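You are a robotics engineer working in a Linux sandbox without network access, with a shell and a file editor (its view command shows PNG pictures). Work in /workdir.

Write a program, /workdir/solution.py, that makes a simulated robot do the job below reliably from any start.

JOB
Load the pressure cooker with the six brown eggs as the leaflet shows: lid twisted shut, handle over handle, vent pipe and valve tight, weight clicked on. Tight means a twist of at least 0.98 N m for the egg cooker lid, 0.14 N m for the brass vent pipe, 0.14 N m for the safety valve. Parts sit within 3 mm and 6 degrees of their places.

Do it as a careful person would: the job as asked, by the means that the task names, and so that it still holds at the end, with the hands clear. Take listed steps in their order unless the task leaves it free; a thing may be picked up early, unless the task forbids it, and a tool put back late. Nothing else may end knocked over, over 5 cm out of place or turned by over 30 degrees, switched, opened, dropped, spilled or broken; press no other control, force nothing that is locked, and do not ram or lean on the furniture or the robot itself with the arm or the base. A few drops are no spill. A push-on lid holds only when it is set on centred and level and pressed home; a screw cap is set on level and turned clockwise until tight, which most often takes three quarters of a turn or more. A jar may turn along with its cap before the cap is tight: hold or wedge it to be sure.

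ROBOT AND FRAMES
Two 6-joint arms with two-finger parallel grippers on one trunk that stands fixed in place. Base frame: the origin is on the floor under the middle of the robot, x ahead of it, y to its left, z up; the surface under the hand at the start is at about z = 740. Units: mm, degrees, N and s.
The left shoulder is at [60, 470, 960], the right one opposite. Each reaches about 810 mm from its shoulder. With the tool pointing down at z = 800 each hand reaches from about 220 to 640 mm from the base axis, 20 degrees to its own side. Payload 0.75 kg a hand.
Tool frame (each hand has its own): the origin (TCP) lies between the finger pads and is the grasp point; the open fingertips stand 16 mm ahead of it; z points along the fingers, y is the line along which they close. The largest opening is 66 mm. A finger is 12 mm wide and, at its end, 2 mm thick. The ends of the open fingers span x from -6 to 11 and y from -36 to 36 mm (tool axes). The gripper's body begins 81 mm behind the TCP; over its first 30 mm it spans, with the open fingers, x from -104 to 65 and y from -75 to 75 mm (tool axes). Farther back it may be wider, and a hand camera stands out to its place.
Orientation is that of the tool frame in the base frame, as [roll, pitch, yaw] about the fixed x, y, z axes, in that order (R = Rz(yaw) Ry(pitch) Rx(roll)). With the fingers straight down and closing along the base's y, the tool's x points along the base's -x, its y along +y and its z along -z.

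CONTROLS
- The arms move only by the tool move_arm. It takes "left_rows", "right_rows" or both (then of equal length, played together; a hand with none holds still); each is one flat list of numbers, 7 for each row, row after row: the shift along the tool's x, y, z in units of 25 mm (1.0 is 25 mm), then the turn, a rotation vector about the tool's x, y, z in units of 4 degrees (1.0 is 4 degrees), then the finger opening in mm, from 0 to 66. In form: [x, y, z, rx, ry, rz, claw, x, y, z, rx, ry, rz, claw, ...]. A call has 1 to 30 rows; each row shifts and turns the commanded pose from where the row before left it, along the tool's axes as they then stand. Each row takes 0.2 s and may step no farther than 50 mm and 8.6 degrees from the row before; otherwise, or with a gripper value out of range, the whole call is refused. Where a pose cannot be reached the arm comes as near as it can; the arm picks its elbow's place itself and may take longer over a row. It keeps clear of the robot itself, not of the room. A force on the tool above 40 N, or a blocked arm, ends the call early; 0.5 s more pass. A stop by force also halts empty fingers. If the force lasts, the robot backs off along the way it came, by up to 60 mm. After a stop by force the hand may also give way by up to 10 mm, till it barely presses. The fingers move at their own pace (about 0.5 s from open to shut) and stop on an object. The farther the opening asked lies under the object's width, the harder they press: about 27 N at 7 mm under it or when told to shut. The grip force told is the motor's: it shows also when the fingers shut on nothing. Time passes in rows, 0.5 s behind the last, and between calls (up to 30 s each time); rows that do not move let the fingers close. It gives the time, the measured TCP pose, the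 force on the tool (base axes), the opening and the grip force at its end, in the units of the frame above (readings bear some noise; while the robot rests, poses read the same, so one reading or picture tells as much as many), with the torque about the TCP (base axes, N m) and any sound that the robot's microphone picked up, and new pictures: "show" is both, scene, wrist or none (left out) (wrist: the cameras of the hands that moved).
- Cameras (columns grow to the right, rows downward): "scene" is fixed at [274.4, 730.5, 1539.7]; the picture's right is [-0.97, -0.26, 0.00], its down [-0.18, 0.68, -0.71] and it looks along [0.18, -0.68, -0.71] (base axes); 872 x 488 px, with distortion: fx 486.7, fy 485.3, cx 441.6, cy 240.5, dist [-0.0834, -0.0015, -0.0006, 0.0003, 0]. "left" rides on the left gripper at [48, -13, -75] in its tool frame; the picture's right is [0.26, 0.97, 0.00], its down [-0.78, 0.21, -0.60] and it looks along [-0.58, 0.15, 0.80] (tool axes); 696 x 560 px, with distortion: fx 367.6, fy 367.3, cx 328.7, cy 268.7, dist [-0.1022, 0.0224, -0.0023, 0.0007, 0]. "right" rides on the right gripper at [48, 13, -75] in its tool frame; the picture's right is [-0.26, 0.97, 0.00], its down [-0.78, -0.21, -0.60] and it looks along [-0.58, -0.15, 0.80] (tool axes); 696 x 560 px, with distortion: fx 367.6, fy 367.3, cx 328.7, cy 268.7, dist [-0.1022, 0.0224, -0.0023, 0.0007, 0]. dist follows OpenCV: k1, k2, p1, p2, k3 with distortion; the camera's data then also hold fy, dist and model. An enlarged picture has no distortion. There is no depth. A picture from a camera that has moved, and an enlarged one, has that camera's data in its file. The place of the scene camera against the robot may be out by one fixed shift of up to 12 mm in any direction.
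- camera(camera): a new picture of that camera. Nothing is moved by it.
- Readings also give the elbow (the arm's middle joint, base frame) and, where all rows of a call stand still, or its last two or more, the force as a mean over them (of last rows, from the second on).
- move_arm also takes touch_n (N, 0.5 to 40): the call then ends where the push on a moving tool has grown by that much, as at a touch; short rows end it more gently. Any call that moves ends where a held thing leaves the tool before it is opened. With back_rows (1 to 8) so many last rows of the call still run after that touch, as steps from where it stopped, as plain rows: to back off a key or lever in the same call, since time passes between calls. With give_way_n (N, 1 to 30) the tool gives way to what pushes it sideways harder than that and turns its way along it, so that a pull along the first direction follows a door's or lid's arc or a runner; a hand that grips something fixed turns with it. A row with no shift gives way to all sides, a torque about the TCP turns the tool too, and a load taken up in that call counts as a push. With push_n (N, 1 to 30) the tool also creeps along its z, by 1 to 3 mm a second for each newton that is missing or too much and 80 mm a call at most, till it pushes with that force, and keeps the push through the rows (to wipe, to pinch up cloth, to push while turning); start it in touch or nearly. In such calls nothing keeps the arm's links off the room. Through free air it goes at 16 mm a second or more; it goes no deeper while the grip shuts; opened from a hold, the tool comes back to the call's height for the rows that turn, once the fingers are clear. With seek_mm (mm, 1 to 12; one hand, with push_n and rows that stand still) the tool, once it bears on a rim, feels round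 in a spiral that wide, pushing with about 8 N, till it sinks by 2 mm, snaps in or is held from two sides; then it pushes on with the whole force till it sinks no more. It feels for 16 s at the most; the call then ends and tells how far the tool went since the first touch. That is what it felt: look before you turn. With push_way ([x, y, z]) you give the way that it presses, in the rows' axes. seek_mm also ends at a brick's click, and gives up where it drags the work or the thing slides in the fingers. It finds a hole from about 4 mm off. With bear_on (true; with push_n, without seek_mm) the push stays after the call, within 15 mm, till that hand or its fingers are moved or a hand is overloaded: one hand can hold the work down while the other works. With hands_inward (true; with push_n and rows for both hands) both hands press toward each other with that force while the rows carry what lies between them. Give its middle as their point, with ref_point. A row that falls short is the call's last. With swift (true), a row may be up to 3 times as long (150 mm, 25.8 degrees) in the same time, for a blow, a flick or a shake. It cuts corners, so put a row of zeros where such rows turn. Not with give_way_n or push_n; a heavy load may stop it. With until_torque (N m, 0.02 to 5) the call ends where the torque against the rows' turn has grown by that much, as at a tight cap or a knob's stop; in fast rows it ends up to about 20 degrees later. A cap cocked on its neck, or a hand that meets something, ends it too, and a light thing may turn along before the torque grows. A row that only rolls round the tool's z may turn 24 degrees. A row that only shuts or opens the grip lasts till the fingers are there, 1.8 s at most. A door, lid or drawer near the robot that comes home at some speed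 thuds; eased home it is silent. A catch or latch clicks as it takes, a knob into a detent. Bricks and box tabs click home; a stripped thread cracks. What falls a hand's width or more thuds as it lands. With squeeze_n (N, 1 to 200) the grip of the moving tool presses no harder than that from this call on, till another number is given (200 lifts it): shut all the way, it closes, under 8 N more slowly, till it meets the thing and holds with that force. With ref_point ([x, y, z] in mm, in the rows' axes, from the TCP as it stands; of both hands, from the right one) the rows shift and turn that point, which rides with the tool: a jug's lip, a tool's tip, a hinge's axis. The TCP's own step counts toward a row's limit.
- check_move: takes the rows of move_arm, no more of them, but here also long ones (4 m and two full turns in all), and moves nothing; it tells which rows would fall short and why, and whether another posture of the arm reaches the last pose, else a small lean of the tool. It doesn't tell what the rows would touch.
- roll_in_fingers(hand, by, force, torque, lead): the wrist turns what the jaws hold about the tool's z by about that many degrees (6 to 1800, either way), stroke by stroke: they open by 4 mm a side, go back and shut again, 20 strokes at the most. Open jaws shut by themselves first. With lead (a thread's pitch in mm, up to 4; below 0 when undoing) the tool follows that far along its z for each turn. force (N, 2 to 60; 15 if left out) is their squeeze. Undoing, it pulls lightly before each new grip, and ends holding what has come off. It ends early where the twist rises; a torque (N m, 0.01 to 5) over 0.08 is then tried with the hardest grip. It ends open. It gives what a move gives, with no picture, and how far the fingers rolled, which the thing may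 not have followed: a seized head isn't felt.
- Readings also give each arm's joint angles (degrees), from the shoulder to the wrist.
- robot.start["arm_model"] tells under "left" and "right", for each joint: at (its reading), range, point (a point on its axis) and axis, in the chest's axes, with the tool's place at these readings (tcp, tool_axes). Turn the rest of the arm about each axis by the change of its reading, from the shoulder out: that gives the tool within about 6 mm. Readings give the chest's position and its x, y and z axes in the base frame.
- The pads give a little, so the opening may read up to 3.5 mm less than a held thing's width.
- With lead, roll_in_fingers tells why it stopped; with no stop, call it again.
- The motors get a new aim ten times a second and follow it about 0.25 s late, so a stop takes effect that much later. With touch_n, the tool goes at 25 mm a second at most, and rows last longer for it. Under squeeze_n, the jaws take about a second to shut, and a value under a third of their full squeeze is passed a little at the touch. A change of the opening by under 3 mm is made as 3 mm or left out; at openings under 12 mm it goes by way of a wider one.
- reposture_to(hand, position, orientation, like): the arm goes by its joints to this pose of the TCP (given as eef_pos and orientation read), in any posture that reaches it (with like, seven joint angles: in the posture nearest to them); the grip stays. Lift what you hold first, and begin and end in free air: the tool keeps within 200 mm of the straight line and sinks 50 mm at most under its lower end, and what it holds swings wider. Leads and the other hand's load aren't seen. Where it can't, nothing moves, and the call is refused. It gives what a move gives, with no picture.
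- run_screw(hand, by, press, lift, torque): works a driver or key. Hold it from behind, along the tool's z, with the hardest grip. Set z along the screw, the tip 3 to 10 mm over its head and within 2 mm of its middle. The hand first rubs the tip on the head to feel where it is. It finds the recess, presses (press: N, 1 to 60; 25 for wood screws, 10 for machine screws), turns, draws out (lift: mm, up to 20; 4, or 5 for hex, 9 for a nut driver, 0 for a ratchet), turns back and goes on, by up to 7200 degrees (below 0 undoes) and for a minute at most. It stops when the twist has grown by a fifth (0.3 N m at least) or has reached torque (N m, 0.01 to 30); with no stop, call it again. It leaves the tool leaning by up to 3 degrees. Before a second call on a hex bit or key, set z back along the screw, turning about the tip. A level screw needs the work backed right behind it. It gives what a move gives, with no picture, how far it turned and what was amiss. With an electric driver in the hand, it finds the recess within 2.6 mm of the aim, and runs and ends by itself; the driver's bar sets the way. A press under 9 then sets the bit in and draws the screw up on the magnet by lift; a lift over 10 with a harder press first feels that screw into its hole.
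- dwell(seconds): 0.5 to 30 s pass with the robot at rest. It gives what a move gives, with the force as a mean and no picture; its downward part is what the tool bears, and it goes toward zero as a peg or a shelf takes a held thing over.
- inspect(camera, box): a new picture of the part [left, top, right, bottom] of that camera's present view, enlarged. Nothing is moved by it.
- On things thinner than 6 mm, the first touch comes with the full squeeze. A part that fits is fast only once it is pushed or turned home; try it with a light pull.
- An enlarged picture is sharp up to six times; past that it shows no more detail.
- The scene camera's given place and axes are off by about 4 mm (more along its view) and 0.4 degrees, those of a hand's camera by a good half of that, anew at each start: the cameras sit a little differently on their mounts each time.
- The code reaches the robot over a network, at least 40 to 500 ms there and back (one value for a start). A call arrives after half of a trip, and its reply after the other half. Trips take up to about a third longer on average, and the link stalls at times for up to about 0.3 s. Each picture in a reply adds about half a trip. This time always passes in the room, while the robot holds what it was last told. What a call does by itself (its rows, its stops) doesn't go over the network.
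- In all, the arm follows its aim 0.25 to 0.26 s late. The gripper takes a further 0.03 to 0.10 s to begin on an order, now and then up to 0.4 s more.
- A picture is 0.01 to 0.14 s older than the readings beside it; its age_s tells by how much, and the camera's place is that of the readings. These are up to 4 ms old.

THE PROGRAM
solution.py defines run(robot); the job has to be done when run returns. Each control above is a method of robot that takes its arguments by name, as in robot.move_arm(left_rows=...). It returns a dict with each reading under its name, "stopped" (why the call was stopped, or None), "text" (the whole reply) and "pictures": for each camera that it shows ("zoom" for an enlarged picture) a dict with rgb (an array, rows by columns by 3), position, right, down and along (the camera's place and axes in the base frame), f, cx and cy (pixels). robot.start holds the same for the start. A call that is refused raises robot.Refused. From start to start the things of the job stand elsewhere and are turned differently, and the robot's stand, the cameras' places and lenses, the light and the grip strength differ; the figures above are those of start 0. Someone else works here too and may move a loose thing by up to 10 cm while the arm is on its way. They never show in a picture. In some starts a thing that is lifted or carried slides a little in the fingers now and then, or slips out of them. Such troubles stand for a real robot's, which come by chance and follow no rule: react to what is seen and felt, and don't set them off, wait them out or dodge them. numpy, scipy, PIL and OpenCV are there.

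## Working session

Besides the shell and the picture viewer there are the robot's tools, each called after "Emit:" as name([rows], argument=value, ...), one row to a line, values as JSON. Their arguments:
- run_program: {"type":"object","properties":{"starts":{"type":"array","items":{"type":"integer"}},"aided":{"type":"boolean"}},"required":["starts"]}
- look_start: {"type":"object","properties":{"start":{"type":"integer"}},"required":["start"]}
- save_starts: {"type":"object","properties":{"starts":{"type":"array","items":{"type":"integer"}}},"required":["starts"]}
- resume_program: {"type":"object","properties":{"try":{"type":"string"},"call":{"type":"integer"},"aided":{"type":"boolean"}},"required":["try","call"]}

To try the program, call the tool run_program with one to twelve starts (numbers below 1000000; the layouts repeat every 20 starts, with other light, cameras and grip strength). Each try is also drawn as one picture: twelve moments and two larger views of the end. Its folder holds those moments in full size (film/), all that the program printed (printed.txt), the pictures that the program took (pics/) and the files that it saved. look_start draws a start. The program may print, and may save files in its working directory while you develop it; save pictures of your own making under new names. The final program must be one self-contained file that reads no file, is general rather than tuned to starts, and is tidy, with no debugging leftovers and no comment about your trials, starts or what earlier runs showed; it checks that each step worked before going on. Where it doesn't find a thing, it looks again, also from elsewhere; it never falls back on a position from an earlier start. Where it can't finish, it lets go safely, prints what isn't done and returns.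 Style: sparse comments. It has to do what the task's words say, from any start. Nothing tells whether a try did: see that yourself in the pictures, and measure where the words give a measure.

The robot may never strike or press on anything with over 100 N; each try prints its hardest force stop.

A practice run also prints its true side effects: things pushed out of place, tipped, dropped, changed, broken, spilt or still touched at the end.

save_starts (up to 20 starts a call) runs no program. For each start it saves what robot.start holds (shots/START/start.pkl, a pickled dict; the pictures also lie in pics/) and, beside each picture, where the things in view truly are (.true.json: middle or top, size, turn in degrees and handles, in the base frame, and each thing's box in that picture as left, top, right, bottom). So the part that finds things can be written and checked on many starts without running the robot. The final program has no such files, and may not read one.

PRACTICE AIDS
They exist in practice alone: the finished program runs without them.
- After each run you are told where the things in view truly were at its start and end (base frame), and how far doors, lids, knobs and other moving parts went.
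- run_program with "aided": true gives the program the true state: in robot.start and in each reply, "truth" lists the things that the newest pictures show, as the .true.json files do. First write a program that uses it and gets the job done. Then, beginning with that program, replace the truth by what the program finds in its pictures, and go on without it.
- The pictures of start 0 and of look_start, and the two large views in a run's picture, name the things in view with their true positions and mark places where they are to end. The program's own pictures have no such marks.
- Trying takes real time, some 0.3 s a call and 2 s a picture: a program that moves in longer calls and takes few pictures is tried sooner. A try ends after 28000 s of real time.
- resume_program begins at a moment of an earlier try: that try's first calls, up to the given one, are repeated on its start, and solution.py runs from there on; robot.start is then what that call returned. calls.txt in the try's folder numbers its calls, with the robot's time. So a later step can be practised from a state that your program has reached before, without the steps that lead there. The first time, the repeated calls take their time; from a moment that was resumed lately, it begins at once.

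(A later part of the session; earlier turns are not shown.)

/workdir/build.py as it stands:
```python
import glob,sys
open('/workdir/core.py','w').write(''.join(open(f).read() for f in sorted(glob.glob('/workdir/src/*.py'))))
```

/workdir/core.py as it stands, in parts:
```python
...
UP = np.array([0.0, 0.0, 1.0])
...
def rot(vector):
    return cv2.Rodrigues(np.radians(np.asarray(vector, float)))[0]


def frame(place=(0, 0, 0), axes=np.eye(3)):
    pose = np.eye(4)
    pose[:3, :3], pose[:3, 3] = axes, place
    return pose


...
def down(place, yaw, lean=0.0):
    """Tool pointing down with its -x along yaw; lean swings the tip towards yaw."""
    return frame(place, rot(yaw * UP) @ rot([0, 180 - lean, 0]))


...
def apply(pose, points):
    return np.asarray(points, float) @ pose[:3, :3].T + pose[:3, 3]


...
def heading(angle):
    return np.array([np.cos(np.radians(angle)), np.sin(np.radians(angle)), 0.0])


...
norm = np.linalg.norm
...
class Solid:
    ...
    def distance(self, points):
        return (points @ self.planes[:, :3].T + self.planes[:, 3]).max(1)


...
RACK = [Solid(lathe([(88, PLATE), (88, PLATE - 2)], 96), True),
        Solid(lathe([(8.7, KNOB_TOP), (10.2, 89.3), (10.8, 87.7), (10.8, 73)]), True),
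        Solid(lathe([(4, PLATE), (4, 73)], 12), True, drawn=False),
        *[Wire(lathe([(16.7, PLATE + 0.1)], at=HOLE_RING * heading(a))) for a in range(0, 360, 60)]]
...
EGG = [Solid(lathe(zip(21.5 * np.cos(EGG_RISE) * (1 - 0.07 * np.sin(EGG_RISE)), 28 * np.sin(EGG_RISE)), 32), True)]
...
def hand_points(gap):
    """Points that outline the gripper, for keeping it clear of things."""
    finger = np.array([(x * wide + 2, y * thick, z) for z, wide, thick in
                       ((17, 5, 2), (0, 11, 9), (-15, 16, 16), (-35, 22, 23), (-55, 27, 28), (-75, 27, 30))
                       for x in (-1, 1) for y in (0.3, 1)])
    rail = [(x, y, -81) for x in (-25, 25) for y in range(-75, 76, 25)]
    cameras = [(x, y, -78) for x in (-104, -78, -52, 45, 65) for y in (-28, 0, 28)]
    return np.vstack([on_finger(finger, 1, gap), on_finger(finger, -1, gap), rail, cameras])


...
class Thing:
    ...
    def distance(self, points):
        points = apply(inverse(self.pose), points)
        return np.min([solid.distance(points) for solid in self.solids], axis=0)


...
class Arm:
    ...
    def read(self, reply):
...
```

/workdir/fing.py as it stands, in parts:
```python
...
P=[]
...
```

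View /workdir/pics/m.png

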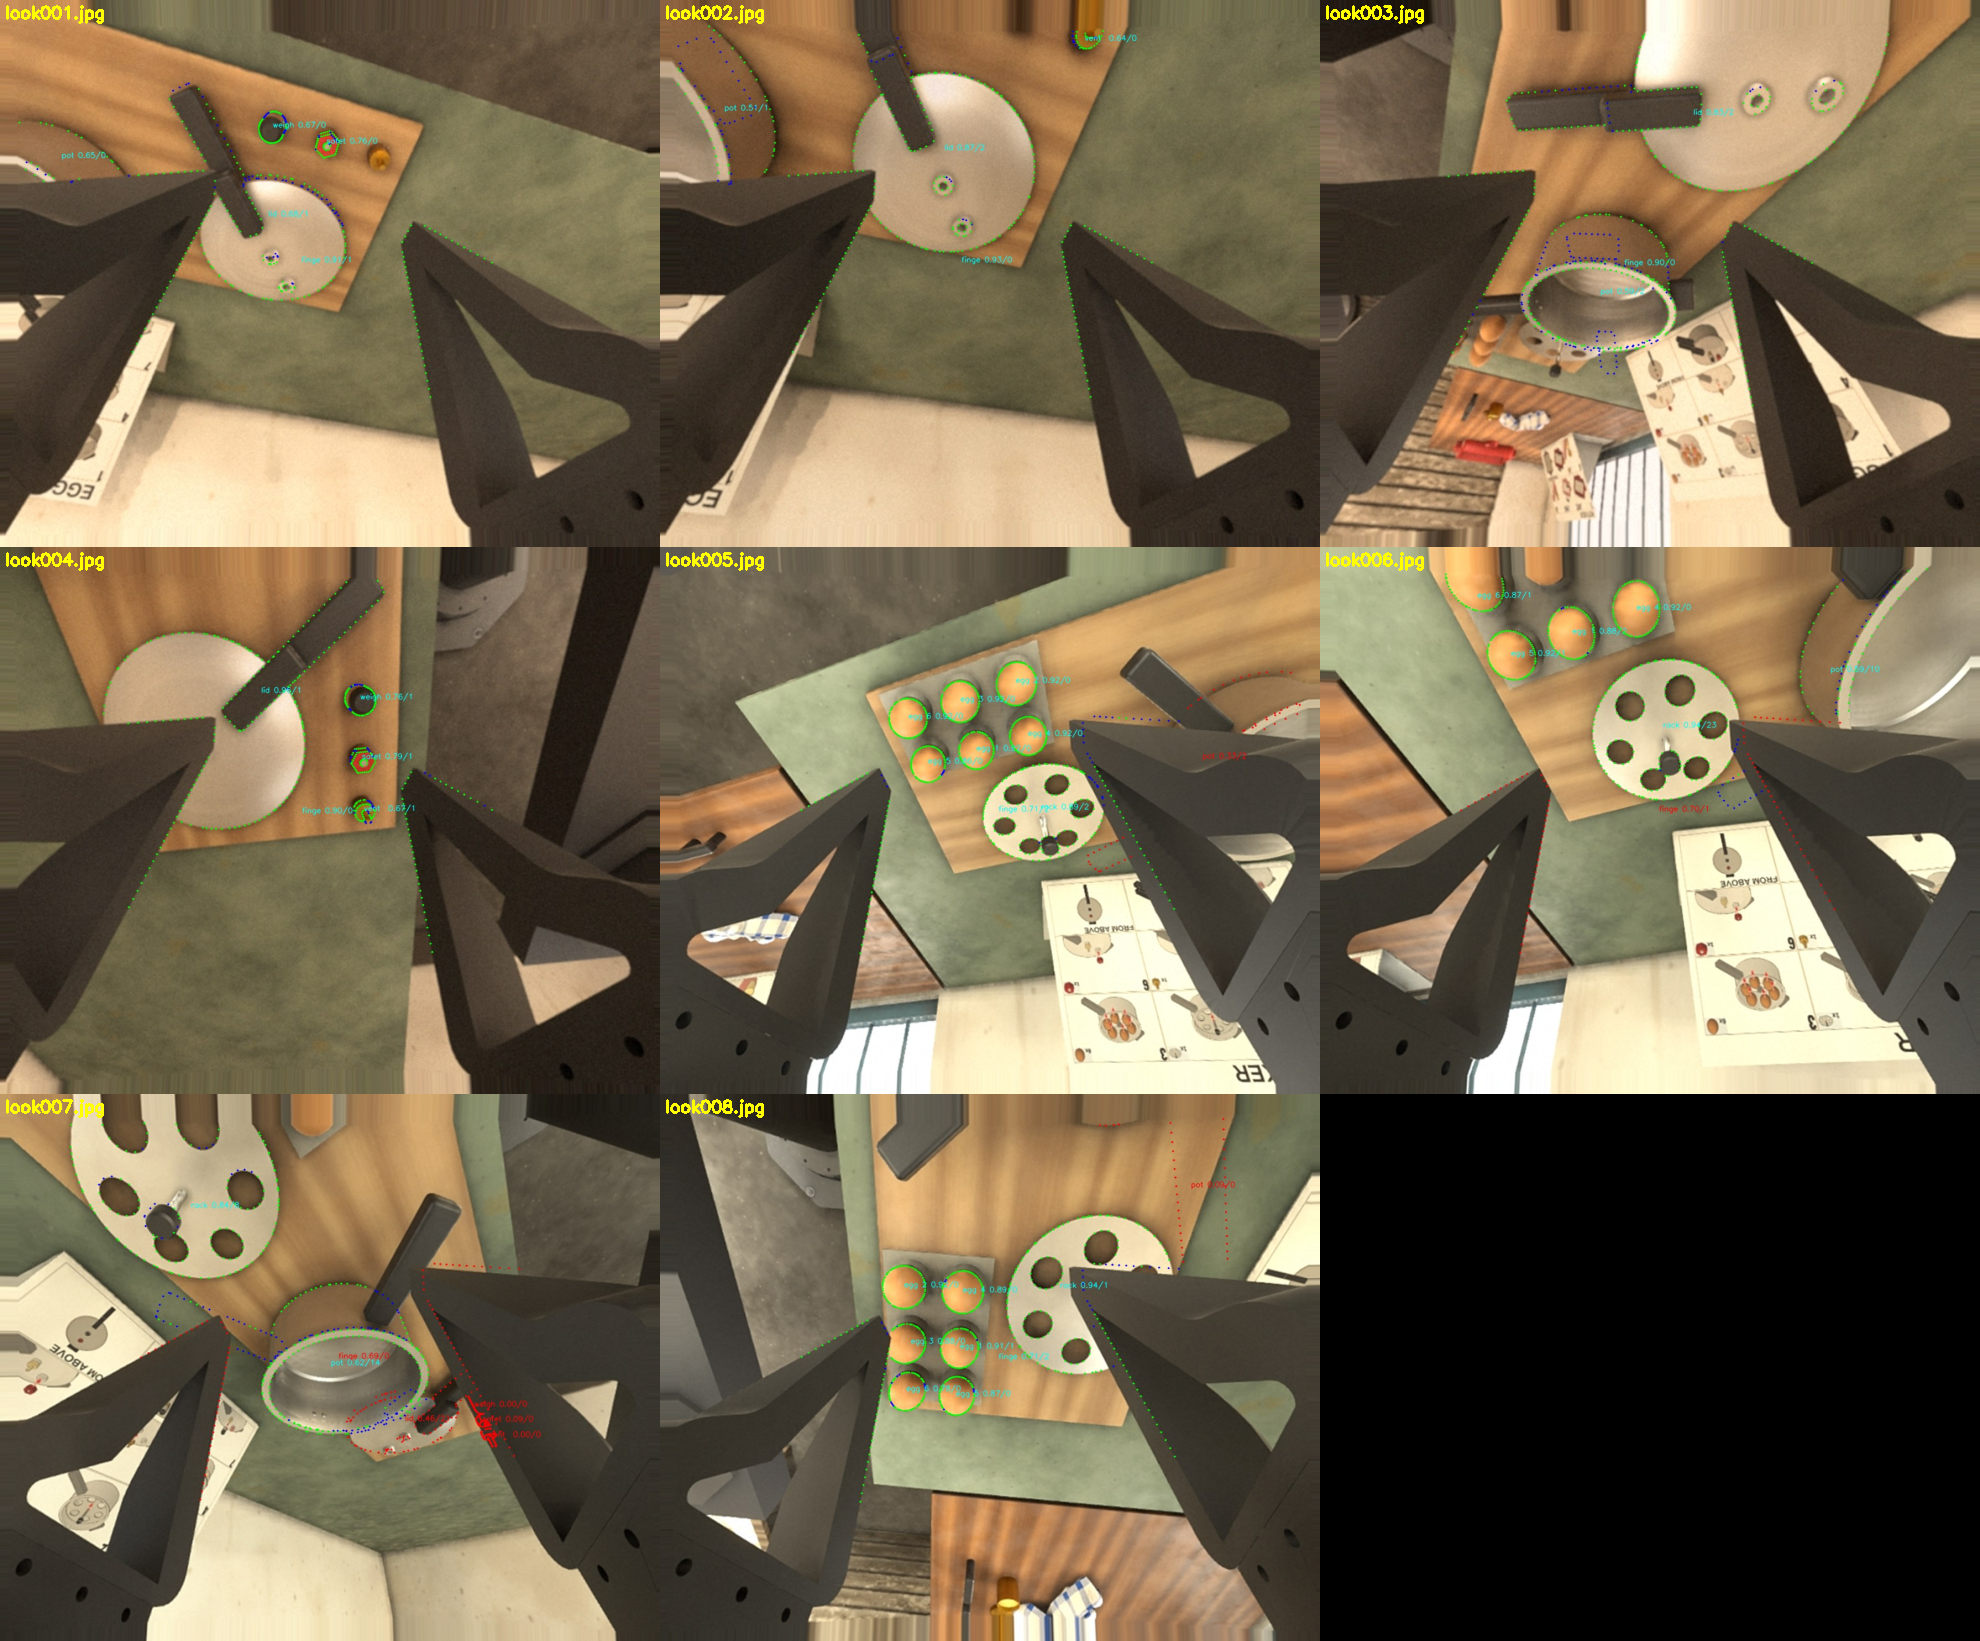

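```bash
cd /workdir
python3 - <<'EOF'
s=open('/workdir/src/b_shapes.py').read()
a=s.index("    finger = np.array([(x * wide"); b=s.index("    rail = ")
s=s[:a]+'''    finger = np.array([(x, y, 17.6 - back) for back in range(0, 96, 6)
                       for x in np.linspace(max(-1.7 - 0.35 * back, -27), min(7.9 + 0.24 * back, 24), 3)
                       for y in (0.1 * back, min(2 + 0.42 * back, 7 + 0.3 * back, 30))])
'''+s[b:]
open('/workdir/src/b_shapes.py','w').write(s)
EOF
python3 build.py; cat > t9.py <<'EOF'
from core import *
np.set_printoptions(suppress=True,precision=1,linewidth=200)
egg=EGG[0]; zc=4+18+19.0
def room(dyaw,lean,roll,up,gap,nb=(60,-60)):
    c=np.array([58,0,zc]); P=down([0,0,0],180+dyaw,lean); P=P@frame([0,0,0],rot([roll,0,0]))
    P[:3,3]=c+[0,0,-1.5]-P[:3,:3]@[3,0,up]
    p=apply(P,hand_points(gap)); r=norm(p[:,:2],axis=1)
    wall=np.where(p[:,2]<100,np.abs(r-97)-4.5,np.hypot(np.maximum(np.abs(r-97)-4.5,0),p[:,2]-100)).min()
    knob=RACK[1].distance(p-[0,0,4]).min()
    n=min(egg.distance(p-(58*heading(a)+zc*UP)).min() for a in nb)
    return np.array([wall,knob,n,(p[:,2]-22).min()])
for up in(8,11,13):
  for lean in(0,-5,-10,-15,-20,-25):
    print(up,lean,room(0,lean,0,up,43),room(0,lean,0,up,50),'| flipped',room(180,-lean,0,up,50))
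EOF
python3 t9.py
```

```text
8 0 [ 0.1 30.4  3.9  7.9] [-1.8 31.5  2.   7.9] | flipped [-4.  31.5  3.8  7.9]
8 -5 [ 4.3 26.4  2.3  7.5] [ 2.4 26.4  0.1  7.5] | flipped [-3.5 25.8  2.3  7.5]
8 -10 [ 8.6 20.6  0.6  7.2] [ 6.5 20.6 -1.7  7.2] | flipped [ 0.9 21.5  0.6  7.2]
8 -15 [12.8 16.7 -1.4  7. ] [10.6 16.7 -3.7  7. ] | flipped [ 5.3 17.7 -1.3  7. ]
8 -20 [15.3 14.9 -3.2  6.9] [14.6 14.9 -5.7  6.9] | flipped [ 9.7 11.9 -3.4  6.8]
8 -25 [12.1 14.3 -4.8  6.8] [12.1 14.3 -7.6  6.8] | flipped [13.9  8.4 -5.5  6.7]
11 0 [ 0.1 31.   5.5 10.9] [-1.8 33.3  3.3 10.9] | flipped [-4.  34.5  5.1 10.9]
11 -5 [ 4.6 26.9  3.7 10.5] [ 2.6 29.4  1.7 10.5] | flipped [-0.9 28.8  3.6 10.5]
11 -10 [ 9.1 23.6  1.9 10.2] [ 7.1 23.6 -0.4 10.2] | flipped [ 3.1 24.4  1.8 10.1]
11 -15 [13.6 19.6  0.2  9.9] [11.4 19.6 -2.3  9.9] | flipped [ 7.1 20.6 -0.2  9.9]
11 -20 [14.3 16.9 -1.7  9.7] [14.3 16.9 -4.   9.7] | flipped [11.4 14.8 -2.   9.6]
11 -25 [11.  17.  -3.3  9.5] [11.  17.  -6.   9.5] | flipped [15.4 11.4 -4.1  9.4]
13 0 [ 0.9 31.7  6.3 12.9] [ 0.4 33.9  4.2 12.9] | flipped [-4.  36.5  5.9 12.9]
13 -5 [ 5.3 27.4  4.8 12.5] [ 3.7 29.9  2.5 12.5] | flipped [-0.8 30.8  4.3 12.5]
13 -10 [ 9.9 23.6  2.8 12.2] [ 8.  25.6  0.7 12.2] | flipped [ 3.4 26.3  2.7 12.1]
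13 -15 [14.4 20.7  1.  11.8] [12.3 21.6 -1.4 11.8] | flipped [ 7.7 22.5  0.6 11.8]
13 -20 [13.7 18.2 -0.7 11.6] [13.7 18.2 -3.3 11.6] | flipped [11.9 16.7 -1.3 11.5]
13 -25 [10.2 18.  -2.3 11.3] [10.2 18.9 -5.  11.3] | flipped [16.  13.4 -3.2 11.3]
```

```bash
cd /workdir && sed -i '/^for up in/,$d' t9.py && cat >> t9.py <<'EOF'
for nb in((180,),(-60,),(60,-60)):
  for up in (11,13):
    out=[]
    for dy in range(-90,91,5):
        for lean in range(-30,5,2):
            r=room(dy,lean,0,up,48,nb); out.append((r[:3].min(),dy,lean,r))
    out.sort(key=lambda x:-x[0]); print(nb,up,[(o[1],o[2],o[3]) for o in out[:3]])
EOF
python3 t9.py; python3 - <<'EOF'
import cv2
a=cv2.imread('/workdir/runs/008_start0/pics/032_left.png');b=cv2.imread('/workdir/runs/008_start0/pics/035_left.png')
import numpy as np
cv2.imwrite('/workdir/pics/m.png',cv2.resize(np.hstack([a[200:,150:520],b[200:,150:520]]),None,fx=2.2,fy=2.2,interpolation=cv2.INTER_CUBIC))
EOF
```

```text
(180,) 11 [(0, -18, array([14.6, 17.4, 24.3,  9.8])), (0, -20, array([14.3, 16.9, 20.9,  9.7])), (0, -16, array([12.9, 18.9, 28.2,  9.9]))]
(180,) 13 [(0, -18, array([15.4, 19.4, 26.3, 11.7])), (0, -16, array([13.8, 20.9, 30.2, 11.8])), (0, -20, array([13.7, 18.2, 22.9, 11.6]))]
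(-60,) 11 [(15, -14, array([ 3.1,  9.7,  4.1, 10. ])), (15, -16, array([4.4, 8.2, 2.9, 9.9])), (10, -12, array([ 3.9, 15.7,  2.6, 10.1]))]
(-60,) 13 [(15, -14, array([ 3.8, 10.1,  4.7, 11.9])), (15, -16, array([ 5.2,  8.7,  3.7, 11.8])), (10, -10, array([ 3.5, 17.4,  4.2, 12.2]))]
(60, -60) 11 [(0, -4, array([ 2.3, 29.5,  2.6, 10.6])), (-20, -16, array([2.3, 3.6, 3.1, 9.9])), (20, -16, array([2.3, 3.6, 3.1, 9.9]))]
(60, -60) 13 [(0, -4, array([ 3.3, 30. ,  3.4, 12.6])), (0, -6, array([ 5. , 28.4,  2.8, 12.4])), (20, -16, array([ 2.6,  4. ,  3.8, 11.8]))]
```

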